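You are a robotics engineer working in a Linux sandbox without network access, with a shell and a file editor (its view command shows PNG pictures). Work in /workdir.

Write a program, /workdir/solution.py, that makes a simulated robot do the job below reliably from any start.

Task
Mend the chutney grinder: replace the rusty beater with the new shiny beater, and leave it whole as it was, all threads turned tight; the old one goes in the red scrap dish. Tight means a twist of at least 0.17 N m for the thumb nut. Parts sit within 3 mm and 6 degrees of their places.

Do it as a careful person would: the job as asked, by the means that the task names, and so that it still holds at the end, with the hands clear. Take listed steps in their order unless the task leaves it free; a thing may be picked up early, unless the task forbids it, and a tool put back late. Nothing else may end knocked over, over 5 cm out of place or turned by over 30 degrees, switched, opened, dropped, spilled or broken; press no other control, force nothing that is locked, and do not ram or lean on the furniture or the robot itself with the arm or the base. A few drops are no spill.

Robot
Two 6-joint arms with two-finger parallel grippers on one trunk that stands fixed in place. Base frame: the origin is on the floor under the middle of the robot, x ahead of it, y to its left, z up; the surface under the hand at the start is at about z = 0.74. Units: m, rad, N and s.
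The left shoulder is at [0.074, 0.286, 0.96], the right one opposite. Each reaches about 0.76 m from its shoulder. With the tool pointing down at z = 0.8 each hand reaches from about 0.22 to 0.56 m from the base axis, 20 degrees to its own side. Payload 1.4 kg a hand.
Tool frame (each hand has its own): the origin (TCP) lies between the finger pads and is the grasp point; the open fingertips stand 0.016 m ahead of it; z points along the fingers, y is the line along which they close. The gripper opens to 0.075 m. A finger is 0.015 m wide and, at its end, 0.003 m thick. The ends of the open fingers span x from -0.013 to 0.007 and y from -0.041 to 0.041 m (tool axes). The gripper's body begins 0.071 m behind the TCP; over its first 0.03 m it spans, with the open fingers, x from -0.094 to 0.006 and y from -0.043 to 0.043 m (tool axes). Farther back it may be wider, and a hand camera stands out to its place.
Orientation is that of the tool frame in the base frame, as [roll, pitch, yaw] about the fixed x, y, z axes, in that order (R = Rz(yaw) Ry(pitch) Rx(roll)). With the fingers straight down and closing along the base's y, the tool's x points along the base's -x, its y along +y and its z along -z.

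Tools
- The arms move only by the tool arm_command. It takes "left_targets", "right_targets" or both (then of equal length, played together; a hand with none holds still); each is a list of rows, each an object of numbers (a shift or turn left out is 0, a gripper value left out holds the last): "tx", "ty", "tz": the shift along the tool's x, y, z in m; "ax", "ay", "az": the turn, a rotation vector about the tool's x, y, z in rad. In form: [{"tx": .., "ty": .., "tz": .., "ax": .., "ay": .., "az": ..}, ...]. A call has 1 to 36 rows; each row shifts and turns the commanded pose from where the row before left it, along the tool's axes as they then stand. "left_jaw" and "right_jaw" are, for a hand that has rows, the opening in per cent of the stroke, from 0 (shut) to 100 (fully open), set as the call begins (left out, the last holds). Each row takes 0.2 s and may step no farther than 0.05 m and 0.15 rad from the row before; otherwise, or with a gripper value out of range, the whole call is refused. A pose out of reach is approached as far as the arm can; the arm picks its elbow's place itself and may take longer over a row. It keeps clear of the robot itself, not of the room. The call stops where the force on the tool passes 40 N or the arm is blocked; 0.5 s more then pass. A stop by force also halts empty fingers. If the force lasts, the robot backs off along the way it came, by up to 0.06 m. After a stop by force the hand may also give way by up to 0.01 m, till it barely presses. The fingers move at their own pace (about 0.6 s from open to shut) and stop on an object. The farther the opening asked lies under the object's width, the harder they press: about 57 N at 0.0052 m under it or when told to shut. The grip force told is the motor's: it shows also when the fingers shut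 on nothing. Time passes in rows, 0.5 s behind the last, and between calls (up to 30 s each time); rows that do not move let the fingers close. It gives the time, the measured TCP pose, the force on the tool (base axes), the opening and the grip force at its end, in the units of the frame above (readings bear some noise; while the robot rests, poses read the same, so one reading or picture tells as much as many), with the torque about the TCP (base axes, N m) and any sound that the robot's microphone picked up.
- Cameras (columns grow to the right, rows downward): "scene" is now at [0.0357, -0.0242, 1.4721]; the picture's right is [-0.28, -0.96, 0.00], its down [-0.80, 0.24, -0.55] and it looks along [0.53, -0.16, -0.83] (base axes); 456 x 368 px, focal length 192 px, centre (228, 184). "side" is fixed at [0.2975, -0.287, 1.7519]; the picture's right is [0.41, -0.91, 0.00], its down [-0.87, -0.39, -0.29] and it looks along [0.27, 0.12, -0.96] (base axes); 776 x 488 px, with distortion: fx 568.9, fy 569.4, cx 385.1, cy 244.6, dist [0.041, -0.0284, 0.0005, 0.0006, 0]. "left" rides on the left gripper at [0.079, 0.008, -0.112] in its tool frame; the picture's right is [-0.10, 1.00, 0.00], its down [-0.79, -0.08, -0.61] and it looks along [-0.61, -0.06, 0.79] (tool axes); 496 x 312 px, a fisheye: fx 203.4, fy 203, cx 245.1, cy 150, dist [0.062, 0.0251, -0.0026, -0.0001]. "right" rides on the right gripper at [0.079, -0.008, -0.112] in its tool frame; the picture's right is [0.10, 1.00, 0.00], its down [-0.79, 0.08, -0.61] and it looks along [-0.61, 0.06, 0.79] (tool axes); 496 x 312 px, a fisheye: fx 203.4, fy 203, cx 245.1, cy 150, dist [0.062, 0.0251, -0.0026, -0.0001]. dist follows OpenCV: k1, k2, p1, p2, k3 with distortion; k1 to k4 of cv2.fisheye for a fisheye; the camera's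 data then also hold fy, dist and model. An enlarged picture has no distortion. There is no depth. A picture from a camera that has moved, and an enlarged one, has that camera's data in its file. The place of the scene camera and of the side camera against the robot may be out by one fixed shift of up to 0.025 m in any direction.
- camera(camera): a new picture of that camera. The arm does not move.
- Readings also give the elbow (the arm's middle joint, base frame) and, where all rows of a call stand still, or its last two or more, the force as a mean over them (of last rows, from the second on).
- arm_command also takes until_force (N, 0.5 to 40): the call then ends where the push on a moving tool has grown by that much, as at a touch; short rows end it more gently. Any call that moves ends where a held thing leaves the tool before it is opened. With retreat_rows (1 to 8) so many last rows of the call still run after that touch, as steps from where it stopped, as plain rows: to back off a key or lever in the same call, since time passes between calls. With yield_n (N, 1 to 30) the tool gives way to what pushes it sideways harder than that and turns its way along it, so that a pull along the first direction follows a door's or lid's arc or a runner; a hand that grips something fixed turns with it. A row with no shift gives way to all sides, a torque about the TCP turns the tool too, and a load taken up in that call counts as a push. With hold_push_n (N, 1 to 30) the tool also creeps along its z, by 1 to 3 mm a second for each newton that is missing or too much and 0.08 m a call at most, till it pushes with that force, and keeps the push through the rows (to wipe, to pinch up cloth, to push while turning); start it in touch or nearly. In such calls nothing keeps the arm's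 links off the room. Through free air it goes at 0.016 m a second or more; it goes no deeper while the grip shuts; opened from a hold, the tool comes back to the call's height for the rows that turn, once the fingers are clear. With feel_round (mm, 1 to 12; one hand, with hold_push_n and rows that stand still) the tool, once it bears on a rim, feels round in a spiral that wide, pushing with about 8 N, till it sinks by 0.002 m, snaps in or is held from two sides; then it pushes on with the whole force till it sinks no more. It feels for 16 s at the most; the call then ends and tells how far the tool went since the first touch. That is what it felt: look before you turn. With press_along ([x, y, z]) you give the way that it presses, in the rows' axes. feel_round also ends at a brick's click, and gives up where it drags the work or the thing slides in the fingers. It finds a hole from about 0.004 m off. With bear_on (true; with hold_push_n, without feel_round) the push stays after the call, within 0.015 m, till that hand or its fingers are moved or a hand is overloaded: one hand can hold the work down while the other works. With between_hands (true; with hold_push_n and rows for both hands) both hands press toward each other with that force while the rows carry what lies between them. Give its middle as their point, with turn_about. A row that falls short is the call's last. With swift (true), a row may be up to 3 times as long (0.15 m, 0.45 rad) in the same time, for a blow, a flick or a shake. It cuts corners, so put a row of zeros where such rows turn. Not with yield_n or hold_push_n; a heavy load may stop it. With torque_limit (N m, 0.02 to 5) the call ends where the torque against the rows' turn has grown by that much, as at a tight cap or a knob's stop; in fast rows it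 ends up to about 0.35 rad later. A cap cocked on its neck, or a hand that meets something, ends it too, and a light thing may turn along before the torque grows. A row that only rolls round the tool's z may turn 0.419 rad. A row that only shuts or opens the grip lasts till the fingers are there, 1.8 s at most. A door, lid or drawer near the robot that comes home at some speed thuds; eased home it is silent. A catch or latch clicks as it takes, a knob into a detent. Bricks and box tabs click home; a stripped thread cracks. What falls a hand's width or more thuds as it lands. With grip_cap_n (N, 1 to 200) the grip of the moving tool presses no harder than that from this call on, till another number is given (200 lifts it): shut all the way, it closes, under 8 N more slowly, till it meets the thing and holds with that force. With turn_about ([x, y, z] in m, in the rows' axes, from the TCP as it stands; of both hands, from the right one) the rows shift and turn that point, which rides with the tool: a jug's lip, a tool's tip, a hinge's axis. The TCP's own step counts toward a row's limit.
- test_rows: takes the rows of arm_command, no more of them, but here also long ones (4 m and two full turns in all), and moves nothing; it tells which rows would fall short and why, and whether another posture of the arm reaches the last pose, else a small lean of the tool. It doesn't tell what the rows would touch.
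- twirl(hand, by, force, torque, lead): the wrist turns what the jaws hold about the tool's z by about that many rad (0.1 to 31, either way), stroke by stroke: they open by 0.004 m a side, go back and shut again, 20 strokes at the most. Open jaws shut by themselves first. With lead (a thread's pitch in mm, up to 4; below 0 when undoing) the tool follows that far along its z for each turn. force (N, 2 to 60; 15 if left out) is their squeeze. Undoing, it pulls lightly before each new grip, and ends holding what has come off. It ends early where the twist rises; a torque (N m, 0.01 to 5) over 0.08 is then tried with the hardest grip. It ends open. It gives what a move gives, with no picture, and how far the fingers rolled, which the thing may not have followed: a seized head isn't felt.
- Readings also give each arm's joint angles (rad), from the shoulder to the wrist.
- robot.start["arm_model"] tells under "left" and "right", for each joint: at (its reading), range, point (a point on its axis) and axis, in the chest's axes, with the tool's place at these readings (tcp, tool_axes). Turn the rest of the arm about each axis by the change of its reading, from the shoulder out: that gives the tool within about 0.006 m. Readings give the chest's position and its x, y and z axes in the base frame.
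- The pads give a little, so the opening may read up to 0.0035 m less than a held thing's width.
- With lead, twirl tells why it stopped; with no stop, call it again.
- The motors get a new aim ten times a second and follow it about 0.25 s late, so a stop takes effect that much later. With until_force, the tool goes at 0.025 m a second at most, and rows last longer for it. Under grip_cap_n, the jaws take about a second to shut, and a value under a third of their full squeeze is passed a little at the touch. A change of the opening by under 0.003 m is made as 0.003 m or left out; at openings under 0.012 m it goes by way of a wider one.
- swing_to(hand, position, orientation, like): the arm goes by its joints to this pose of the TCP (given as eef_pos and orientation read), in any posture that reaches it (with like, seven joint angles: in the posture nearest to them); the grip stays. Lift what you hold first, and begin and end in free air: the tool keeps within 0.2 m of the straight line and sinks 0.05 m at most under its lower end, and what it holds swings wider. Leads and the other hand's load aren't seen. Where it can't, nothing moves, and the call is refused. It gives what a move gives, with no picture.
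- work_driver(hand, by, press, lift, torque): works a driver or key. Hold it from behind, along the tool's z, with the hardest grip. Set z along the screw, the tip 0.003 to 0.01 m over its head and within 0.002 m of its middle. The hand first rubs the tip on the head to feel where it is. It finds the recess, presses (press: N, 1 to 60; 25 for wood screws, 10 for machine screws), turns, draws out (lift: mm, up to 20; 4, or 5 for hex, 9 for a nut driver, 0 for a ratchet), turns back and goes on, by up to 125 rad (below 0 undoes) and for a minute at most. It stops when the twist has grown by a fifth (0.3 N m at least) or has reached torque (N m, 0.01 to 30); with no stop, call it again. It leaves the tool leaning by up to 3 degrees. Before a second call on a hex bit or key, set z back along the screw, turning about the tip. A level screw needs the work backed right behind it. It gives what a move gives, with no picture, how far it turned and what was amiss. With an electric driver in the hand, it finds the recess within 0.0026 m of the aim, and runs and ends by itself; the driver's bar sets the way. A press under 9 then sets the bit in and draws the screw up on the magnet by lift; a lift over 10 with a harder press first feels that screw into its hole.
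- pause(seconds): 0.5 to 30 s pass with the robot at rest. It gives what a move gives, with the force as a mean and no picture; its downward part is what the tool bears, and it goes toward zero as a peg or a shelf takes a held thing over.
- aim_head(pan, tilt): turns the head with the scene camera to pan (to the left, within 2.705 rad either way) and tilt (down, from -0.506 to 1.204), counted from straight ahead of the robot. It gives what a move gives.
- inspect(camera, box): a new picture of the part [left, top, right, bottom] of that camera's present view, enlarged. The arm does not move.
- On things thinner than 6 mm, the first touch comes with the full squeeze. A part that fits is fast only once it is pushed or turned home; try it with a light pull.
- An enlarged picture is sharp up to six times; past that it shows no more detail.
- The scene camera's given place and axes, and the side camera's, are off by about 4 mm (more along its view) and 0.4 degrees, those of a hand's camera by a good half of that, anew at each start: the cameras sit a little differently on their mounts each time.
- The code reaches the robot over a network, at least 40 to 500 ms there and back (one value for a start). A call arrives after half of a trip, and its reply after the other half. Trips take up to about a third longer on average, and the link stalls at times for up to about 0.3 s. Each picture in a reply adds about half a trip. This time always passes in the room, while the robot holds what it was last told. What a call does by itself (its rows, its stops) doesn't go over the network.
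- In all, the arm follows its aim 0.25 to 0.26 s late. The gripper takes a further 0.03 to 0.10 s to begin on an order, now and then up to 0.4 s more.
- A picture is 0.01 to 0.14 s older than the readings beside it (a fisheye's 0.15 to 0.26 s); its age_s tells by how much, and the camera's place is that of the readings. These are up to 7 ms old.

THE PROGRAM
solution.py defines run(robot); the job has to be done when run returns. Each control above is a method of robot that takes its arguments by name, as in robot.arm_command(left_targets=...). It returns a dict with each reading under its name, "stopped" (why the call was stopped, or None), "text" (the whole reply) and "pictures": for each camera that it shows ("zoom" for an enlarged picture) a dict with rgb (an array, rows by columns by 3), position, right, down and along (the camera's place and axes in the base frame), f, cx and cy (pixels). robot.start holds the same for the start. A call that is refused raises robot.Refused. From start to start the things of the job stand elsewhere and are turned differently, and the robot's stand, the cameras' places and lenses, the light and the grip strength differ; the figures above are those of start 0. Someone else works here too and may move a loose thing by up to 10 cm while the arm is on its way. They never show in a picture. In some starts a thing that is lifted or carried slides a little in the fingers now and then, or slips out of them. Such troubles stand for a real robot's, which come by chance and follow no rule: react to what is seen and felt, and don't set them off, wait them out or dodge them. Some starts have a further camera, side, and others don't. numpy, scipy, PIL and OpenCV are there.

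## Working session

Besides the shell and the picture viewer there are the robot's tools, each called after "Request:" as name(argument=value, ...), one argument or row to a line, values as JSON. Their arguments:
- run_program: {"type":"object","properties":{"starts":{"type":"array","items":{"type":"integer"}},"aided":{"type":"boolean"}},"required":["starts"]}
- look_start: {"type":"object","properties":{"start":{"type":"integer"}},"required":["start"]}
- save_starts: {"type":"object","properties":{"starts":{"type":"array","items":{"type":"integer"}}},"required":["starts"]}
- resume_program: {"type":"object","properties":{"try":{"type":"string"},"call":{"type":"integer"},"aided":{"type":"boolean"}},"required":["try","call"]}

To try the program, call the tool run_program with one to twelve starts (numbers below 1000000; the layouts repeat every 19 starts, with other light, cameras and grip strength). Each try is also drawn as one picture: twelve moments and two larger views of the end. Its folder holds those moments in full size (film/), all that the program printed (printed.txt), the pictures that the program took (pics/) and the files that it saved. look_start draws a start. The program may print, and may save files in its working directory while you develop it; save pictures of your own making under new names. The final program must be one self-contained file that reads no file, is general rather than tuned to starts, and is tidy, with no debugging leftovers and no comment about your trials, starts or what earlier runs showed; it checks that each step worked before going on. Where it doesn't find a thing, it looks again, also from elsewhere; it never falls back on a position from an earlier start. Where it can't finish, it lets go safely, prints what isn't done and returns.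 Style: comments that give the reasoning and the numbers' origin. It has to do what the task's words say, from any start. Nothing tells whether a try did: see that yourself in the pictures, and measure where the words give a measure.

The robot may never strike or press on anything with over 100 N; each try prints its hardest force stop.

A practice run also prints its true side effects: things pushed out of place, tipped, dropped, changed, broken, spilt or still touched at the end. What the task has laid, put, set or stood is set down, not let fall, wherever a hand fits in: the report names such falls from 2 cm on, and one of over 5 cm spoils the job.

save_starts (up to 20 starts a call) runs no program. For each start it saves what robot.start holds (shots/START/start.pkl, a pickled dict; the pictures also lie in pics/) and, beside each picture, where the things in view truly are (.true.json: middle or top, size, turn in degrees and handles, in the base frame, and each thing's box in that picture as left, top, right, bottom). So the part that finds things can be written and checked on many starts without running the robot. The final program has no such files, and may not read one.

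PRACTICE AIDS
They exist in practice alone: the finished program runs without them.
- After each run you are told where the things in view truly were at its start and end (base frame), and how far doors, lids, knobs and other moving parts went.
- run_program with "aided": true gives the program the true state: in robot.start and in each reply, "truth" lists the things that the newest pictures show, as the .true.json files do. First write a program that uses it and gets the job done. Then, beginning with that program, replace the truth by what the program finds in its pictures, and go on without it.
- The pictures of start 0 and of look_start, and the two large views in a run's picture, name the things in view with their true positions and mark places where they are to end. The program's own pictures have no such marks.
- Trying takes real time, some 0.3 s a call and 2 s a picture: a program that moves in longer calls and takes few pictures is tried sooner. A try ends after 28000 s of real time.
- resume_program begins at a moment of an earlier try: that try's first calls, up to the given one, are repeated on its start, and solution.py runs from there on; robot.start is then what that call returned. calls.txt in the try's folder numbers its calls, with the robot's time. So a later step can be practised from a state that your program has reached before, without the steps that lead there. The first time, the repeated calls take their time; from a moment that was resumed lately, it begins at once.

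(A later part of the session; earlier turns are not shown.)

Request:
run_program(
  starts=[0,1,2,3,4,5,6,7,8,9,10,11],
  aided=true,
)

```text
start 0: the program ran to its end; ended at 1097 s after 458 calls; force stops 0; side effects: none; picture: runs/053_start0/film.png
truly, at the start (base frame, m): chutney jar middle [0.44, -0.092, 0.795], turned -46.0 degrees; shiny beater middle [0.64, -0.272, 0.749], turned -55.0 degrees; sealing collar middle [0.423, -0.076, 0.813], turned -46.0 degrees; thumb nut middle [0.423, -0.076, 0.827], turned -46.0 degrees; chutney jar lid middle [0.435, -0.088, 0.864], turned -46.0 degrees; rusty beater middle [0.423, -0.076, 0.799], turned -46.0 degrees; scrap dish top [0.666, -0.438, 0.744], turned 180.0 degrees; filter lid middle [0.373, 0.162, 0.753], turned -90.0 degrees; brass tray middle [0.448, -0.433, 0.748], turned -90.0 degrees; filter pot middle [0.473, 0.157, 0.775], turned -90.0 degrees; pressing disc middle [0.378, 0.262, 0.769], turned -90.0 degrees; pierced cup middle [0.473, 0.262, 0.773], turned -90.0 degrees
truly, at the end (base frame, m): chutney jar middle [0.398, -0.068, 0.795], turned 134.0 degrees; shiny beater middle [0.489, -0.376, 0.753], turned -101.0 degrees; sealing collar middle [0.414, -0.084, 0.813], turned 129.0 degrees; thumb nut middle [0.422, -0.116, 0.798], turned -176.0 degrees; chutney jar lid middle [0.42, -0.482, 0.764], turned -154.0 degrees; rusty beater middle [0.414, -0.084, 0.799], turned 133.0 degrees; scrap dish top [0.666, -0.438, 0.744], turned 180.0 degrees; pressing disc middle [0.378, 0.262, 0.769], turned -90.0 degrees; filter lid middle [0.373, 0.162, 0.753], turned -90.0 degrees; pierced cup middle [0.473, 0.262, 0.773], turned -90.0 degrees; brass tray middle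 [0.448, -0.433, 0.748], turned -90.0 degrees; filter pot middle [0.473, 0.157, 0.775], turned -90.0 degrees; red gift box right inner wall middle [0.443, 0.468, 0.741], turned to 0.0 degrees (shut 90.0, open 0.0); red gift box right wall top middle [0.443, 0.505, 0.741], turned to 0.0 degrees (shut 90.0, open 0.0); red gift box right front ear middle [0.354, 0.555, 0.741], turned to -0.0 degrees (shut 90.0, open 0.0); red gift box right outer wall middle [0.443, 0.542, 0.741], turned to -0.0 degrees (shut 90.0, open 0.0)
truly, parts that move: red gift box right inner wall turns from 90 (shut) to 0 (open) degrees: 0 at the start, 0 to 0 on the way, 0 at the end; red gift box right front ear turns from 90 (shut) to 0 (open) degrees: -0 at the start, -0 to -0 on the way, -0 at the end; red gift box right wall top turns from 90 (shut) to 0 (open) degrees: 0 at the start, 0 to 0 on the way, 0 at the end; red gift box right outer wall turns from 90 (shut) to 0 (open) degrees: -0 at the start, -0 to -0 on the way, -0 at the end; red gift box right back ear turns from 90 (shut) to 0 (open) degrees: 0 at the start, 0 to 0 on the way, 0 at the end; red gift box front wall turns from 90 (shut) to 0 (open) degrees: 0 at the start, 0 to 0 on the way, 0 at the end
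failed at take off the thumb nut ening or 0)), rest=1, jaw=opening):
                   ~~~~~~~~~~~^^^^^^^^^^^^^^^^^^^^^^^^^^^^^^^^^^^^^
  File "solution.py", line 1325, in way_to
    raise Failed(f"the {self.hand} hand has no clear way to {np.round(p, 2)}")
<run_path>.Failed: the right hand has no clear way to [ 0.35 -0.45  0.86]

start 1: the program ran to its end; ended at 1158 s after 494 calls; force stops 0; side effects: none; picture: runs/053_start1/film.png
truly, at the start (base frame, m): chutney jar middle [0.365, -0.115, 0.795], turned -127.0 degrees; shiny beater middle [0.643, -0.143, 0.749], turned 112.0 degrees; sealing collar middle [0.379, -0.097, 0.813], turned -127.0 degrees; thumb nut middle [0.379, -0.097, 0.827], turned -127.0 degrees; chutney jar lid middle [0.369, -0.11, 0.864], turned -127.0 degrees; rusty beater middle [0.379, -0.097, 0.799], turned -127.0 degrees; scrap dish top [0.798, -0.351, 0.744], turned -158.0 degrees; filter lid middle [0.373, 0.212, 0.753], turned -90.0 degrees; brass tray middle [0.448, -0.383, 0.748], turned -90.0 degrees; filter pot middle [0.473, 0.207, 0.775], turned -90.0 degrees; pressing disc middle [0.378, 0.312, 0.769], turned -90.0 degrees; pierced cup middle [0.473, 0.312, 0.773], turned -90.0 degrees
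truly, at the end (base frame, m): chutney jar middle [0.4, -0.077, 0.795], turned 134.0 degrees; shiny beater middle [0.488, -0.325, 0.753], turned 87.0 degrees; sealing collar middle [0.416, -0.094, 0.813], turned 134.0 degrees; thumb nut middle [0.369, -0.317, 0.756], turned 86.0 degrees; chutney jar lid middle [0.432, -0.425, 0.764], turned 179.0 degrees; rusty beater middle [0.416, -0.094, 0.799], turned 134.0 degrees; scrap dish top [0.784, -0.355, 0.744], turned -156.0 degrees; pressing disc middle [0.378, 0.312, 0.769], turned -90.0 degrees; filter lid middle [0.373, 0.212, 0.753], turned -90.0 degrees; pierced cup middle [0.473, 0.312, 0.773], turned -90.0 degrees; brass tray middle [0.449, -0.383, 0.748], turned -90.0 degrees; filter pot middle [0.473, 0.207, 0.775], turned -90.0 degrees; red gift box right inner wall middle [0.443, 0.518, 0.741], turned to 0.0 degrees (shut 90.0, open 0.0); red gift box right wall top middle [0.443, 0.555, 0.741], turned to 0.0 degrees (shut 90.0, open 0.0); red gift box right front ear middle [0.354, 0.605, 0.741], turned to -0.0 degrees (shut 90.0, open 0.0); red gift box right outer wall middle [0.443, 0.592, 0.741], turned to -0.0 degrees (shut 90.0, open 0.0)
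truly, parts that move: red gift box right inner wall turns from 90 (shut) to 0 (open) degrees: 0 at the start, 0 to 0 on the way, 0 at the end; red gift box right wall top turns from 90 (shut) to 0 (open) degrees: 0 at the start, 0 to 0 on the way, 0 at the end; red gift box right front ear turns from 90 (shut) to 0 (open) degrees: -0 at the start, -0 to -0 on the way, -0 at the end; red gift box right outer wall turns from 90 (shut) to 0 (open) degrees: -0 at the start, -0 to -0 on the way, -0 at the end
failed at take off the thumb nut )(slip.part)
    ~~~~~~~~~~~~~~~~~~~~~~~~~~~~~~~~~~~~~~~~~~~~~~~~~~~~~~~~~~~~~~~~~~~^^^^^^^^^^^
  File "solution.py", line 1673, in recover
    raise Failed(f"the {part.name} has fallen where the fingers can't get at it")
<run_path>.Failed: the thumb nut has fallen where the fingers can't get at it

start 2: the program ran to its end; ended at 1250 s after 654 calls; force stops 0; side effects: none; picture: runs/053_start2/film.png
truly, at the start (base frame, m): chutney jar middle [0.485, 0.068, 0.795], turned -97.0 degrees; shiny beater middle [0.628, 0.016, 0.749], turned -153.0 degrees; thumb nut middle [0.488, 0.091, 0.827], turned -97.0 degrees; chutney jar lid middle [0.486, 0.074, 0.864], turned -97.0 degrees; rusty beater middle [0.488, 0.091, 0.799], turned -97.0 degrees; scrap dish top [0.772, -0.342, 0.744], turned -100.0 degrees; filter lid middle [0.423, 0.262, 0.753], turned -90.0 degrees; filter pot middle [0.523, 0.257, 0.775], turned -90.0 degrees; pressing disc middle [0.428, 0.362, 0.769], turned -90.0 degrees; pierced cup middle [0.523, 0.362, 0.773], turned -90.0 degrees; brass tray middle [0.498, -0.333, 0.748], turned -90.0 degrees
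truly, at the end (base frame, m): chutney jar middle [0.446, -0.075, 0.795], turned 139.0 degrees; shiny beater middle [0.463, -0.09, 0.799], turned -36.0 degrees; sealing collar middle [0.463, -0.09, 0.813], turned 111.0 degrees; thumb nut middle [0.443, -0.095, 0.798], turned -129.0 degrees; chutney jar lid middle [0.472, -0.352, 0.764], turned 154.0 degrees; rusty beater middle [0.775, -0.34, 0.753], turned 92.0 degrees; scrap dish top [0.772, -0.342, 0.744], turned -100.0 degrees; pressing disc middle [0.428, 0.362, 0.769], turned -90.0 degrees; filter lid middle [0.423, 0.262, 0.753], turned -90.0 degrees; brass tray middle [0.498, -0.333, 0.748], turned -90.0 degrees; pierced cup middle [0.523, 0.362, 0.773], turned -90.0 degrees; filter pot middle [0.523, 0.257, 0.775], turned -90.0 degrees; red gift box right inner wall middle [0.493, 0.568, 0.741], turned to 0.0 degrees (shut 90.0, open 0.0); red gift box right wall top middle [0.493, 0.605, 0.741], turned to 0.0 degrees (shut 90.0, open 0.0)
truly, parts that move: red gift box right inner wall turns from 90 (shut) to 0 (open) degrees: 0 at the start, 0 to 0 on the way, 0 at the end; red gift box right wall top turns from 90 (shut) to 0 (open) degrees: 0 at the start, 0 to 0 on the way, 0 at the end; red gift box right outer wall turns from 90 (shut) to 0 (open) degrees: -0 at the start, -0 to -0 on the way, -0 at the end; red gift box right front ear turns from 90 (shut) to 0 (open) degrees: -0 at the start, -0 to -0 on the way, -0 at the end
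failed at screw on the thumb nut )(slip.part)
    ~~~~~~~~~~~~~~~~~~~~~~~~~~~~~~~~~~~~~~~~~~~~~~~~~~~~~~~~~~~~~~~~~~~^^^^^^^^^^^
  File "solution.py", line 1673, in recover
    raise Failed(f"the {part.name} has fallen where the fingers can't get at it")
<run_path>.Failed: the thumb nut has fallen where the fingers can't get at it

start 3: the program ran to its end; ended at 610 s after 281 calls; force stops 0; side effects: none; picture: runs/053_start3/film.png
truly, at the start (base frame, m): chutney jar middle [0.502, 0.072, 0.795], turned -72.0 degrees; shiny beater middle [0.59, -0.095, 0.749], turned -92.0 degrees; thumb nut middle [0.495, 0.094, 0.827], turned -72.0 degrees; chutney jar lid middle [0.5, 0.078, 0.864], turned -72.0 degrees; rusty beater middle [0.495, 0.094, 0.799], turned -72.0 degrees; scrap dish top [0.733, -0.332, 0.744], turned 17.0 degrees; pressing disc middle [0.378, 0.362, 0.769], turned -90.0 degrees; pierced cup middle [0.473, 0.362, 0.773], turned -90.0 degrees; red gift box right front ear middle [0.354, 0.655, 0.741], turned to -0.0 degrees (shut 90.0, open 0.0); red gift box right inner wall middle [0.443, 0.568, 0.741], turned to 0.0 degrees (shut 90.0, open 0.0); brass tray middle [0.448, -0.333, 0.748], turned -90.0 degrees; filter lid middle [0.373, 0.262, 0.753], turned -90.0 degrees; red gift box right wall top middle [0.443, 0.605, 0.741], turned to 0.0 degrees (shut 90.0, open 0.0); red gift box right outer wall middle [0.443, 0.642, 0.741], turned to -0.0 degrees (shut 90.0, open 0.0); filter pot middle [0.473, 0.257, 0.775], turned -90.0 degrees; red gift box front wall middle [0.353, 0.765, 0.741], turned to 0.0 degrees (shut 90.0, open 0.0)
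truly, at the end (base frame, m): chutney jar middle [0.4, -0.071, 0.795], turned 134.0 degrees; shiny beater middle [0.493, -0.277, 0.753], turned -88.0 degrees; sealing collar middle [0.413, -0.12, 0.791], turned 130.0 degrees; thumb nut middle [0.366, -0.265, 0.753], turned 173.0 degrees; chutney jar lid middle [0.418, -0.353, 0.764], turned 153.0 degrees; rusty beater middle [0.415, -0.088, 0.799], turned 133.0 degrees; scrap dish top [0.733, -0.332, 0.744], turned 17.0 degrees; pressing disc middle [0.378, 0.362, 0.769], turned -90.0 degrees; filter lid middle [0.373, 0.262, 0.753], turned -90.0 degrees; filter pot middle [0.473, 0.257, 0.775], turned -90.0 degrees; brass tray middle [0.448, -0.333, 0.748], turned -90.0 degrees; pierced cup middle [0.473, 0.362, 0.773], turned -90.0 degrees; red gift box right inner wall middle [0.443, 0.568, 0.741], turned to 0.0 degrees (shut 90.0, open 0.0); red gift box right wall top middle [0.443, 0.605, 0.741], turned to 0.0 degrees (shut 90.0, open 0.0); red gift box right front ear middle [0.354, 0.655, 0.741], turned to -0.0 degrees (shut 90.0, open 0.0)
truly, parts that move: red gift box right front ear turns from 90 (shut) to 0 (open) degrees: -0 at the start, -0 to -0 on the way, -0 at the end; red gift box right inner wall turns from 90 (shut) to 0 (open) degrees: 0 at the start, 0 to 0 on the way, 0 at the end; red gift box right wall top turns from 90 (shut) to 0 (open) degrees: 0 at the start, 0 to 0 on the way, 0 at the end; red gift box right outer wall turns from 90 (shut) to 0 (open) degrees: -0 at the start, -0 to -0 on the way, -0 at the end; red gift box front wall turns from 90 (shut) to 0 (open) degrees: 0 at the start, 0 to 0 on the way, 0 at the end
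failed at take off the collar ver)(slip.part)
    ~~~~~~~~~~~~~~~~~~~~~~~~~~~~~~~~~~~~~~~~~~~~~~~~~~~~~~~~~~~~~~~~~~~^^^^^^^^^^^
  File "solution.py", line 1673, in recover
    raise Failed(f"the {part.name} has fallen where the fingers can't get at it")
<run_path>.Failed: the collar has fallen where the fingers can't get at it

start 4: the program ran to its end; ended at 1018 s after 469 calls; force stops 1, the hardest at 46 N; side effects: chutney jar is still touched; picture: runs/053_start4/film.png
truly, at the start (base frame, m): chutney jar middle [0.486, 0.043, 0.795], turned -110.0 degrees; shiny beater middle [0.602, -0.151, 0.749], turned 86.0 degrees; thumb nut middle [0.494, 0.064, 0.827], turned -110.0 degrees; chutney jar lid middle [0.488, 0.048, 0.864], turned -110.0 degrees; rusty beater middle [0.494, 0.064, 0.799], turned -110.0 degrees; scrap dish top [0.714, -0.282, 0.744], turned 40.0 degrees; pressing disc middle [0.328, 0.362, 0.769], turned -90.0 degrees; pierced cup middle [0.423, 0.362, 0.773], turned -90.0 degrees; red gift box right inner wall middle [0.393, 0.568, 0.741], turned to 0.0 degrees (shut 90.0, open 0.0); filter lid middle [0.323, 0.262, 0.753], turned -90.0 degrees; red gift box right wall top middle [0.393, 0.605, 0.741], turned to 0.0 degrees (shut 90.0, open 0.0); red gift box right front ear middle [0.304, 0.655, 0.741], turned to -0.0 degrees (shut 90.0, open 0.0); brass tray middle [0.398, -0.333, 0.748], turned -90.0 degrees; filter pot middle [0.423, 0.257, 0.775], turned -90.0 degrees; red gift box right outer wall middle [0.393, 0.642, 0.741], turned to -0.0 degrees (shut 90.0, open 0.0); red gift box right back ear middle [0.482, 0.655, 0.741], turned to 0.0 degrees (shut 90.0, open 0.0)
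truly, at the end (base frame, m): chutney jar middle [0.393, -0.075, 0.795], turned 134.0 degrees; shiny beater middle [0.409, -0.091, 0.8], turned 135.0 degrees; sealing collar middle [0.409, -0.092, 0.814], turned 123.0 degrees; thumb nut middle [0.384, -0.117, 0.807], turned 49.0 degrees; chutney jar lid middle [0.381, -0.374, 0.764], turned 167.0 degrees; rusty beater middle [0.721, -0.282, 0.753], turned 91.0 degrees; scrap dish top [0.714, -0.282, 0.744], turned 40.0 degrees; brass tray middle [0.398, -0.333, 0.748], turned -90.0 degrees; pressing disc middle [0.328, 0.362, 0.769], turned -90.0 degrees; filter lid middle [0.323, 0.262, 0.753], turned -90.0 degrees; pierced cup middle [0.423, 0.362, 0.773], turned -90.0 degrees; filter pot middle [0.423, 0.257, 0.775], turned -90.0 degrees; red gift box right inner wall middle [0.393, 0.568, 0.741], turned to 0.0 degrees (shut 90.0, open 0.0); red scrap dish middle [0.714, -0.282, 0.751], turned 40.0 degrees; red gift box right wall top middle [0.393, 0.605, 0.741], turned to 0.0 degrees (shut 90.0, open 0.0); red gift box right front ear middle [0.304, 0.655, 0.741], turned to -0.0 degrees (shut 90.0, open 0.0)
truly, parts that move: red gift box right inner wall turns from 90 (shut) to 0 (open) degrees: 0 at the start, 0 to 0 on the way, 0 at the end; red gift box right wall top turns from 90 (shut) to 0 (open) degrees: 0 at the start, 0 to 0 on the way, 0 at the end; red gift box right front ear turns from 90 (shut) to 0 (open) degrees: -0 at the start, -0 to -0 on the way, -0 at the end; red gift box right outer wall turns from 90 (shut) to 0 (open) degrees: -0 at the start, -0 to -0 on the way, -0 at the end; red gift box right back ear turns from 90 (shut) to 0 (open) degrees: 0 at the start, 0 to 0 on the way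, 0 at the end
failed at screw on the thumb nut solution.py", line 521, in follow
    path = [self._joints(*pose) for pose in poses]
            ~~~~~~~~~~~~^^^^^^^
  File "solution.py", line 503, in _joints
    raise Failed(f"the {self.hand} hand can't reach {np.round(p, 3)}")
<run_path>.Failed: the right hand can't reach [ 0.348 -0.139  0.879]

While letting go: the right hand can't reach [ 0.348 -0.139  0.878]
While letting go: the right hand can't reach [ 0.348 -0.139  0.881]

start 5: the program ran to its end; ended at 893 s after 450 calls; force stops 2, the hardest at 50 N; side effects: none; picture: runs/053_start5/film.png
truly, at the start (base frame, m): chutney jar middle [0.395, -0.019, 0.795], turned -72.0 degrees; shiny beater middle [0.578, -0.137, 0.749], turned -78.0 degrees; sealing collar middle [0.388, 0.003, 0.813], turned -72.0 degrees; thumb nut middle [0.388, 0.003, 0.827], turned -72.0 degrees; chutney jar lid middle [0.393, -0.013, 0.864], turned -72.0 degrees; rusty beater middle [0.388, 0.003, 0.799], turned -72.0 degrees; scrap dish top [0.612, -0.295, 0.744], turned -92.0 degrees; brass tray middle [0.398, -0.333, 0.748], turned -90.0 degrees; filter lid middle [0.323, 0.262, 0.753], turned -90.0 degrees; filter pot middle [0.423, 0.257, 0.775], turned -90.0 degrees; pressing disc middle [0.328, 0.362, 0.769], turned -90.0 degrees; pierced cup middle [0.423, 0.362, 0.773], turned -90.0 degrees; red scrap dish middle [0.612, -0.295, 0.751], turned -92.0 degrees
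truly, at the end (base frame, m): chutney jar middle [0.403, -0.06, 0.795], turned 135.0 degrees; shiny beater middle [0.419, -0.076, 0.799], turned -46.0 degrees; sealing collar middle [0.416, -0.099, 0.796], turned -59.0 degrees; thumb nut middle [0.314, -0.265, 0.753], turned 171.0 degrees; chutney jar lid middle [0.382, -0.37, 0.764], turned 165.0 degrees; rusty beater middle [0.624, -0.295, 0.753], turned 6.0 degrees; scrap dish top [0.612, -0.295, 0.744], turned -92.0 degrees; pressing disc middle [0.328, 0.362, 0.769], turned -90.0 degrees; filter lid middle [0.323, 0.262, 0.753], turned -90.0 degrees; filter pot middle [0.423, 0.257, 0.775], turned -90.0 degrees; pierced cup middle [0.423, 0.362, 0.773], turned -90.0 degrees; brass tray middle [0.398, -0.333, 0.748], turned -90.0 degrees; red gift box right inner wall middle [0.393, 0.568, 0.741], turned to 0.0 degrees (shut 90.0, open 0.0); red gift box right wall top middle [0.393, 0.605, 0.741], turned to 0.0 degrees (shut 90.0, open 0.0); red scrap dish middle [0.612, -0.295, 0.751], turned -92.0 degrees; red gift box right front ear middle [0.304, 0.655, 0.741], turned to -0.0 degrees (shut 90.0, open 0.0)
truly, parts that move: red gift box right inner wall turns from 90 (shut) to 0 (open) degrees: 0 at the start, 0 to 0 on the way, 0 at the end; red gift box right wall top turns from 90 (shut) to 0 (open) degrees: 0 at the start, 0 to 0 on the way, 0 at the end; red gift box right front ear turns from 90 (shut) to 0 (open) degrees: -0 at the start, -0 to -0 on the way, -0 at the end; red gift box right outer wall turns from 90 (shut) to 0 (open) degrees: -0 at the start, -0 to -0 on the way, -0 at the end
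failed at fit the collar ver)(slip.part)
    ~~~~~~~~~~~~~~~~~~~~~~~~~~~~~~~~~~~~~~~~~~~~~~~~~~~~~~~~~~~~~~~~~~~^^^^^^^^^^^
  File "solution.py", line 1673, in recover
    raise Failed(f"the {part.name} has fallen where the fingers can't get at it")
<run_path>.Failed: the collar has fallen where the fingers can't get at it

start 6: the program ran to its end; ended at 238 s after 133 calls; force stops 0; side effects: none; picture: runs/053_start6/film.png
truly, at the start (base frame, m): chutney jar middle [0.409, -0.047, 0.795], turned -72.0 degrees; shiny beater middle [0.629, -0.151, 0.749], turned -149.0 degrees; thumb nut middle [0.402, -0.025, 0.827], turned -72.0 degrees; chutney jar lid middle [0.407, -0.041, 0.864], turned -72.0 degrees; rusty beater middle [0.402, -0.025, 0.799], turned -72.0 degrees; scrap dish top [0.712, -0.321, 0.744], turned 12.0 degrees; pressing disc middle [0.378, 0.362, 0.769], turned -90.0 degrees; pierced cup middle [0.473, 0.362, 0.773], turned -90.0 degrees; filter lid middle [0.373, 0.262, 0.753], turned -90.0 degrees; red gift box right inner wall middle [0.443, 0.568, 0.741], turned to 0.0 degrees (shut 90.0, open 0.0); filter pot middle [0.473, 0.257, 0.775], turned -90.0 degrees; red gift box right wall top middle [0.443, 0.605, 0.741], turned to 0.0 degrees (shut 90.0, open 0.0); red gift box right front ear middle [0.354, 0.655, 0.741], turned to -0.0 degrees (shut 90.0, open 0.0); brass tray middle [0.448, -0.333, 0.748], turned -90.0 degrees; red gift box right outer wall middle [0.443, 0.642, 0.741], turned to -0.0 degrees (shut 90.0, open 0.0); red gift box right back ear middle [0.532, 0.655, 0.741], turned to 0.0 degrees (shut 90.0, open 0.0)
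truly, at the end (base frame, m): chutney jar middle [0.41, -0.102, 0.795], turned -128.0 degrees; shiny beater middle [0.49, -0.275, 0.753], turned -161.0 degrees; sealing collar middle [0.424, -0.084, 0.813], turned -128.0 degrees; thumb nut middle [0.424, -0.084, 0.827], turned -128.0 degrees; chutney jar lid middle [0.413, -0.072, 0.865], turned 134.0 degrees; rusty beater middle [0.424, -0.084, 0.799], turned -128.0 degrees; scrap dish top [0.712, -0.321, 0.744], turned 12.0 degrees; filter lid middle [0.373, 0.262, 0.753], turned -90.0 degrees; brass tray middle [0.448, -0.333, 0.748], turned -90.0 degrees; filter pot middle [0.473, 0.257, 0.775], turned -90.0 degrees; pressing disc middle [0.378, 0.362, 0.769], turned -90.0 degrees; pierced cup middle [0.473, 0.362, 0.773], turned -90.0 degrees
truly, parts that move: red gift box right inner wall turns from 90 (shut) to 0 (open) degrees: 0 at the start, 0 to 0 on the way, 0 at the end; red gift box right wall top turns from 90 (shut) to 0 (open) degrees: 0 at the start, 0 to 0 on the way, 0 at the end; red gift box right front ear turns from 90 (shut) to 0 (open) degrees: -0 at the start, -0 to -0 on the way, -0 at the end; red gift box right outer wall turns from 90 (shut) to 0 (open) degrees: -0 at the start, -0 to -0 on the way, -0 at the end; red gift box right back ear turns from 90 (shut) to 0 (open) degrees: 0 at the start, 0 to 0 on the way, 0 at the end
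failed at hold the jar                                           ~~~~~~~~~~~^^^^^^
  File "solution.py", line 1639, in attempt
    return step()
  File "solution.py", line 1884, in hold_jar
    raise Failed("the left hand gets no hold of the jar's handle")
<run_path>.Failed: the left hand gets no hold of the jar's handle

While letting go: the right hand can't reach [ 0.27  -0.31   1.033]

start 7: the program ran to its end; ended at 339 s after 168 calls; force stops 0; side effects: none; picture: runs/053_start7/film.png
truly, at the start (base frame, m): chutney jar middle [0.436, 0.049, 0.795], turned -81.0 degrees; shiny beater middle [0.624, -0.203, 0.749], turned 135.0 degrees; sealing collar middle [0.433, 0.072, 0.813], turned -81.0 degrees; thumb nut middle [0.433, 0.072, 0.827], turned -81.0 degrees; chutney jar lid middle [0.435, 0.055, 0.864], turned -81.0 degrees; rusty beater middle [0.433, 0.072, 0.799], turned -81.0 degrees; scrap dish top [0.683, -0.388, 0.744], turned -86.0 degrees; pressing disc middle [0.328, 0.362, 0.769], turned -90.0 degrees; pierced cup middle [0.423, 0.362, 0.773], turned -90.0 degrees; red gift box right inner wall middle [0.393, 0.568, 0.741], turned to 0.0 degrees (shut 90.0, open 0.0); filter lid middle [0.323, 0.262, 0.753], turned -90.0 degrees; red gift box right wall top middle [0.393, 0.605, 0.741], turned to 0.0 degrees (shut 90.0, open 0.0); red gift box right front ear middle [0.304, 0.655, 0.741], turned to -0.0 degrees (shut 90.0, open 0.0); filter pot middle [0.423, 0.257, 0.775], turned -90.0 degrees; brass tray middle [0.398, -0.333, 0.748], turned -90.0 degrees; red gift box right outer wall middle [0.393, 0.642, 0.741], turned to -0.0 degrees (shut 90.0, open 0.0)
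truly, at the end (base frame, m): chutney jar middle [0.402, -0.078, 0.795], turned 134.0 degrees; shiny beater middle [0.439, -0.274, 0.753], turned 95.0 degrees; sealing collar middle [0.418, -0.095, 0.813], turned 134.0 degrees; thumb nut middle [0.418, -0.095, 0.827], turned 134.0 degrees; chutney jar lid middle [0.366, -0.357, 0.765], turned -145.0 degrees; rusty beater middle [0.418, -0.095, 0.799], turned 134.0 degrees; scrap dish top [0.683, -0.388, 0.744], turned -86.0 degrees; pressing disc middle [0.328, 0.362, 0.769], turned -90.0 degrees; filter lid middle [0.323, 0.262, 0.753], turned -90.0 degrees; pierced cup middle [0.423, 0.362, 0.773], turned -90.0 degrees; filter pot middle [0.423, 0.257, 0.775], turned -90.0 degrees; brass tray middle [0.398, -0.333, 0.748], turned -90.0 degrees; red gift box right inner wall middle [0.393, 0.568, 0.741], turned to 0.0 degrees (shut 90.0, open 0.0); red gift box right wall top middle [0.393, 0.605, 0.741], turned to 0.0 degrees (shut 90.0, open 0.0); red gift box right front ear middle [0.304, 0.655, 0.741], turned to -0.0 degrees (shut 90.0, open 0.0); napkin middle [0.632, 0.313, 0.758], its own corners [[0.551, 0.354, 0.741], [0.606, 0.26, 0.741], [0.758, 0.276, 0.741], [0.608, 0.364, 0.747]], 20% lying open
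truly, parts that move: red gift box right inner wall turns from 90 (shut) to 0 (open) degrees: 0 at the start, 0 to 0 on the way, 0 at the end; red gift box right wall top turns from 90 (shut) to 0 (open) degrees: 0 at the start, 0 to 0 on the way, 0 at the end; red gift box right front ear turns from 90 (shut) to 0 (open) degrees: -0 at the start, -0 to -0 on the way, -0 at the end; red gift box right outer wall turns from 90 (shut) to 0 (open) degrees: -0 at the start, -0 to -0 on the way, -0 at the end
failed at take off the lid                       ~~~~~~~~~~~~~~~~^^^^^^^^^^^
  File "solution.py", line 1787, in put_on_tray
    self.pick_anyhow(part)
    ~~~~~~~~~~~~~~~~^^^^^^
  File "solution.py", line 1784, in pick_anyhow
    raise Failed(f"the {part.name} lies out of reach")
<run_path>.Failed: the lid lies out of reach

start 8: the program ran to its end; ended at 1474 s after 568 calls; force stops 0; side effects: none; picture: runs/053_start8/film.png
truly, at the start (base frame, m): chutney jar middle [0.377, -0.038, 0.795], turned -83.0 degrees; shiny beater middle [0.583, -0.154, 0.749], turned -32.0 degrees; sealing collar middle [0.374, -0.015, 0.813], turned -83.0 degrees; thumb nut middle [0.374, -0.015, 0.827], turned -83.0 degrees; chutney jar lid middle [0.376, -0.032, 0.864], turned -83.0 degrees; rusty beater middle [0.374, -0.015, 0.799], turned -83.0 degrees; scrap dish top [0.643, -0.34, 0.744], turned 139.0 degrees; brass tray middle [0.398, -0.333, 0.748], turned -90.0 degrees; filter lid middle [0.323, 0.262, 0.753], turned -90.0 degrees; filter pot middle [0.423, 0.257, 0.775], turned -90.0 degrees; pressing disc middle [0.328, 0.362, 0.769], turned -90.0 degrees; pierced cup middle [0.423, 0.362, 0.773], turned -90.0 degrees; red scrap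 dish middle [0.643, -0.34, 0.751], turned 139.0 degrees
truly, at the end (base frame, m): chutney jar middle [0.397, -0.077, 0.795], turned 138.0 degrees; shiny beater middle [0.414, -0.093, 0.799], turned -43.0 degrees; sealing collar middle [0.413, -0.092, 0.813], turned -145.0 degrees; thumb nut middle [0.414, -0.092, 0.827], turned -60.0 degrees; chutney jar lid middle [0.375, -0.249, 0.772], turned 142.0 degrees; rusty beater middle [0.646, -0.34, 0.753], turned 142.0 degrees; scrap dish top [0.643, -0.34, 0.744], turned 139.0 degrees; pressing disc middle [0.328, 0.362, 0.769], turned -90.0 degrees; filter lid middle [0.323, 0.262, 0.753], turned -90.0 degrees; filter pot middle [0.423, 0.257, 0.775], turned -90.0 degrees; pierced cup middle [0.423, 0.362, 0.773], turned -90.0 degrees; brass tray middle [0.398, -0.333, 0.748], turned -90.0 degrees; red gift box right inner wall middle [0.393, 0.568, 0.741], turned to 0.0 degrees (shut 90.0, open 0.0); red gift box right wall top middle [0.393, 0.605, 0.741], turned to 0.0 degrees (shut 90.0, open 0.0); red gift box right front ear middle [0.304, 0.655, 0.741], turned to -0.0 degrees (shut 90.0, open 0.0); napkin middle [0.632, 0.313, 0.758], its own corners [[0.551, 0.354, 0.741], [0.606, 0.26, 0.741], [0.758, 0.276, 0.741], [0.608, 0.364, 0.747]], 20% lying open
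truly, parts that move: red gift box right inner wall turns from 90 (shut) to 0 (open) degrees: 0 at the start, 0 to 0 on the way, 0 at the end; red gift box right wall top turns from 90 (shut) to 0 (open) degrees: 0 at the start, 0 to 0 on the way, 0 at the end; red gift box right front ear turns from 90 (shut) to 0 (open) degrees: -0 at the start, -0 to -0 on the way, -0 at the end
failed at shut the lid solution.py", line 521, in follow
    path = [self._joints(*pose) for pose in poses]
            ~~~~~~~~~~~~^^^^^^^
  File "solution.py", line 503, in _joints
    raise Failed(f"the {self.hand} hand can't reach {np.round(p, 3)}")
<run_path>.Failed: the right hand can't reach [ 0.402 -0.117  1.038]

While letting go: the right hand can't reach [ 0.402 -0.117  1.048]

start 9: the program ran to its end; ended at 767 s after 382 calls; force stops 0; side effects: none; picture: runs/053_start9/film.png
truly, at the start (base frame, m): chutney jar middle [0.411, -0.027, 0.795], turned -22.0 degrees; shiny beater middle [0.643, -0.168, 0.749], turned 109.0 degrees; thumb nut middle [0.39, -0.018, 0.827], turned -22.0 degrees; chutney jar lid middle [0.406, -0.025, 0.864], turned -22.0 degrees; rusty beater middle [0.39, -0.018, 0.799], turned -22.0 degrees; scrap dish top [0.746, -0.33, 0.744], turned -19.0 degrees; pressing disc middle [0.378, 0.362, 0.769], turned -90.0 degrees; pierced cup middle [0.473, 0.362, 0.773], turned -90.0 degrees; filter lid middle [0.373, 0.262, 0.753], turned -90.0 degrees; red gift box right inner wall middle [0.443, 0.568, 0.741], turned to 0.0 degrees (shut 90.0, open 0.0); filter pot middle [0.473, 0.257, 0.775], turned -90.0 degrees; red gift box right front ear middle [0.354, 0.655, 0.741], turned to -0.0 degrees (shut 90.0, open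 0.0); red gift box right wall top middle [0.443, 0.605, 0.741], turned to 0.0 degrees (shut 90.0, open 0.0); brass tray middle [0.448, -0.333, 0.748], turned -90.0 degrees; red gift box right outer wall middle [0.443, 0.642, 0.741], turned to -0.0 degrees (shut 90.0, open 0.0); red gift box right back ear middle [0.532, 0.655, 0.741], turned to 0.0 degrees (shut 90.0, open 0.0)
truly, at the end (base frame, m): chutney jar middle [0.4, -0.079, 0.795], turned 135.0 degrees; shiny beater middle [0.417, -0.095, 0.799], turned 129.0 degrees; sealing collar middle [0.417, -0.095, 0.813], turned 150.0 degrees; thumb nut middle [0.407, -0.12, 0.798], turned -139.0 degrees; chutney jar lid middle [0.434, -0.377, 0.764], turned -173.0 degrees; rusty beater middle [0.747, -0.327, 0.753], turned 88.0 degrees; scrap dish top [0.746, -0.33, 0.744], turned -19.0 degrees; pressing disc middle [0.378, 0.362, 0.769], turned -90.0 degrees; filter lid middle [0.373, 0.262, 0.753], turned -90.0 degrees; brass tray middle [0.448, -0.333, 0.748], turned -90.0 degrees; filter pot middle [0.473, 0.257, 0.775], turned -90.0 degrees; pierced cup middle [0.473, 0.362, 0.773], turned -90.0 degrees; red gift box right inner wall middle [0.443, 0.568, 0.741], turned to 0.0 degrees (shut 90.0, open 0.0); red gift box right wall top middle [0.443, 0.605, 0.741], turned to 0.0 degrees (shut 90.0, open 0.0); red gift box right front ear middle [0.354, 0.655, 0.741], turned to -0.0 degrees (shut 90.0, open 0.0)
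truly, parts that move: red gift box right inner wall turns from 90 (shut) to 0 (open) degrees: 0 at the start, 0 to 0 on the way, 0 at the end; red gift box right front ear turns from 90 (shut) to 0 (open) degrees: -0 at the start, -0 to -0 on the way, -0 at the end; red gift box right wall top turns from 90 (shut) to 0 (open) degrees: 0 at the start, 0 to 0 on the way, 0 at the end; red gift box right outer wall turns from 90 (shut) to 0 (open) degrees: -0 at the start, -0 to -0 on the way, -0 at the end; red gift box right back ear turns from 90 (shut) to 0 (open) degrees: 0 at the start, 0 to 0 on the way, 0 at the end
failed at screw on the thumb nut lution.py", line 1390, in overlook
    self.travel(plan.p, plan.R)
    ~~~~~~~~~~~^^^^^^^^^^^^^^^^
  File "solution.py", line 1333, in travel
    raise Failed(f"the {self.hand} arm is blocked on its way to {np.round(p, 2)}")
<run_path>.Failed: the right arm is blocked on its way to [0.4  0.02 0.9 ]

start 10: the program ran to its end; ended at 1647 s after 739 calls; force stops 1, the hardest at 45 N; side effects: none; picture: runs/053_start10/film.png
truly, at the start (base frame, m): chutney jar middle [0.413, 0.067, 0.795], turned -123.0 degrees; shiny beater middle [0.646, -0.256, 0.749], turned -96.0 degrees; sealing collar middle [0.425, 0.086, 0.813], turned -123.0 degrees; thumb nut middle [0.425, 0.086, 0.827], turned -123.0 degrees; chutney jar lid middle [0.416, 0.072, 0.864], turned -123.0 degrees; rusty beater middle [0.425, 0.086, 0.799], turned -123.0 degrees; scrap dish top [0.684, -0.372, 0.744], turned -79.0 degrees; filter lid middle [0.323, 0.262, 0.753], turned -90.0 degrees; filter pot middle [0.423, 0.257, 0.775], turned -90.0 degrees; brass tray middle [0.398, -0.333, 0.748], turned -90.0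 degrees; pressing disc middle [0.328, 0.362, 0.769], turned -90.0 degrees; pierced cup middle [0.423, 0.362, 0.773], turned -90.0 degrees; napkin middle [0.632, 0.313, 0.758], its own corners [[0.551, 0.354, 0.741], [0.606, 0.26, 0.741], [0.758, 0.276, 0.741], [0.608, 0.364, 0.747]], 20% lying open
truly, at the end (base frame, m): chutney jar middle [0.415, 0.062, 0.795], turned -124.0 degrees; shiny beater middle [0.427, 0.082, 0.799], turned 56.0 degrees; sealing collar middle [0.428, 0.082, 0.813], turned 153.0 degrees; thumb nut middle [0.427, 0.082, 0.827], turned -46.0 degrees; chutney jar lid middle [0.418, 0.068, 0.864], turned -124.0 degrees; rusty beater middle [0.687, -0.371, 0.753], turned 84.0 degrees; scrap dish top [0.684, -0.372, 0.744], turned -79.0 degrees; pressing disc middle [0.328, 0.362, 0.769], turned -90.0 degrees; filter lid middle [0.323, 0.262, 0.753], turned -90.0 degrees; pierced cup middle [0.423, 0.362, 0.773], turned -90.0 degrees; filter pot middle [0.423, 0.257, 0.775], turned -90.0 degrees; brass tray middle [0.398, -0.333, 0.748], turned -90.0 degrees; red gift box right inner wall middle [0.393, 0.568, 0.741], turned to 0.0 degrees (shut 90.0, open 0.0); red gift box right wall top middle [0.393, 0.605, 0.741], turned to 0.0 degrees (shut 90.0, open 0.0); red gift box right front ear middle [0.304, 0.655, 0.741], turned to -0.0 degrees (shut 90.0, open 0.0); napkin middle [0.632, 0.313, 0.758], its own corners [[0.551, 0.354, 0.741], [0.606, 0.26, 0.741], [0.758, 0.276, 0.741], [0.608, 0.364, 0.747]], 20% lying open
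truly, parts that move: red gift box right inner wall turns from 90 (shut) to 0 (open) degrees: 0 at the start, 0 to 0 on the way, 0 at the end; red gift box right wall top turns from 90 (shut) to 0 (open) degrees: 0 at the start, 0 to 0 on the way, 0 at the end; red gift box right front ear turns from 90 (shut) to 0 (open) degrees: -0 at the start, -0 to -0 on the way, -0 at the end
done

start 11: the program ran to its end; ended at 915 s after 487 calls; force stops 0; side effects: none; picture: runs/053_start11/film.png
truly, at the start (base frame, m): chutney jar middle [0.506, 0.057, 0.795], turned -54.0 degrees; shiny beater middle [0.732, -0.286, 0.749], turned 52.0 degrees; thumb nut middle [0.492, 0.076, 0.827], turned -54.0 degrees; chutney jar lid middle [0.502, 0.062, 0.864], turned -54.0 degrees; rusty beater middle [0.492, 0.076, 0.799], turned -54.0 degrees; scrap dish top [0.6, -0.393, 0.744], turned -96.0 degrees; filter lid middle [0.323, 0.262, 0.753], turned -90.0 degrees; filter pot middle [0.423, 0.257, 0.775], turned -90.0 degrees; brass tray middle [0.398, -0.333, 0.748], turned -90.0 degrees; pressing disc middle [0.328, 0.362, 0.769], turned -90.0 degrees; pierced cup middle [0.423, 0.362, 0.773], turned -90.0 degrees; leaflet middle [0.714, 0.01, 0.889], turned -89.0 degrees
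truly, at the end (base frame, m): chutney jar middle [0.394, -0.069, 0.795], turned 135.0 degrees; shiny beater middle [0.411, -0.085, 0.799], turned 140.0 degrees; sealing collar middle [0.411, -0.085, 0.813], turned 126.0 degrees; thumb nut middle [0.385, -0.096, 0.798], turned -131.0 degrees; chutney jar lid middle [0.381, -0.373, 0.764], turned 168.0 degrees; rusty beater middle [0.6, -0.394, 0.753], turned 91.0 degrees; scrap dish top [0.6, -0.393, 0.744], turned -96.0 degrees; filter lid middle [0.323, 0.262, 0.753], turned -90.0 degrees; pressing disc middle [0.328, 0.362, 0.769], turned -90.0 degrees; brass tray middle [0.398, -0.333, 0.748], turned -90.0 degrees; filter pot middle [0.423, 0.257, 0.775], turned -90.0 degrees; pierced cup middle [0.423, 0.362, 0.773], turned -90.0 degrees; red gift box right inner wall middle [0.393, 0.568, 0.741], turned to 0.0 degrees (shut 90.0, open 0.0); red scrap dish middle [0.6, -0.393, 0.751], turned -96.0 degrees; red gift box right wall top middle [0.393, 0.605, 0.741], turned to 0.0 degrees (shut 90.0, open 0.0); napkin middle [0.632, 0.313, 0.758], its own corners [[0.551, 0.354, 0.741], [0.606, 0.26, 0.741], [0.758, 0.276, 0.741], [0.608, 0.364, 0.747]], 20% lying open
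truly, parts that move: red gift box right inner wall turns from 90 (shut) to 0 (open) degrees: 0 at the start, 0 to 0 on the way, 0 at the end; red gift box right wall top turns from 90 (shut) to 0 (open) degrees: 0 at the start, 0 to 0 on the way, 0 at the end; red gift box right front ear turns from 90 (shut) to 0 (open) degrees: -0 at the start, -0 to -0 on the way, -0 at the end
failed at screw on the thumb nut lution.py", line 1390, in overlook
    self.travel(plan.p, plan.R)
    ~~~~~~~~~~~^^^^^^^^^^^^^^^^
  File "solution.py", line 1333, in travel
    raise Failed(f"the {self.hand} arm is blocked on its way to {np.round(p, 2)}")
<run_path>.Failed: the right arm is blocked on its way to [0.4  0.02 0.9 ]
```

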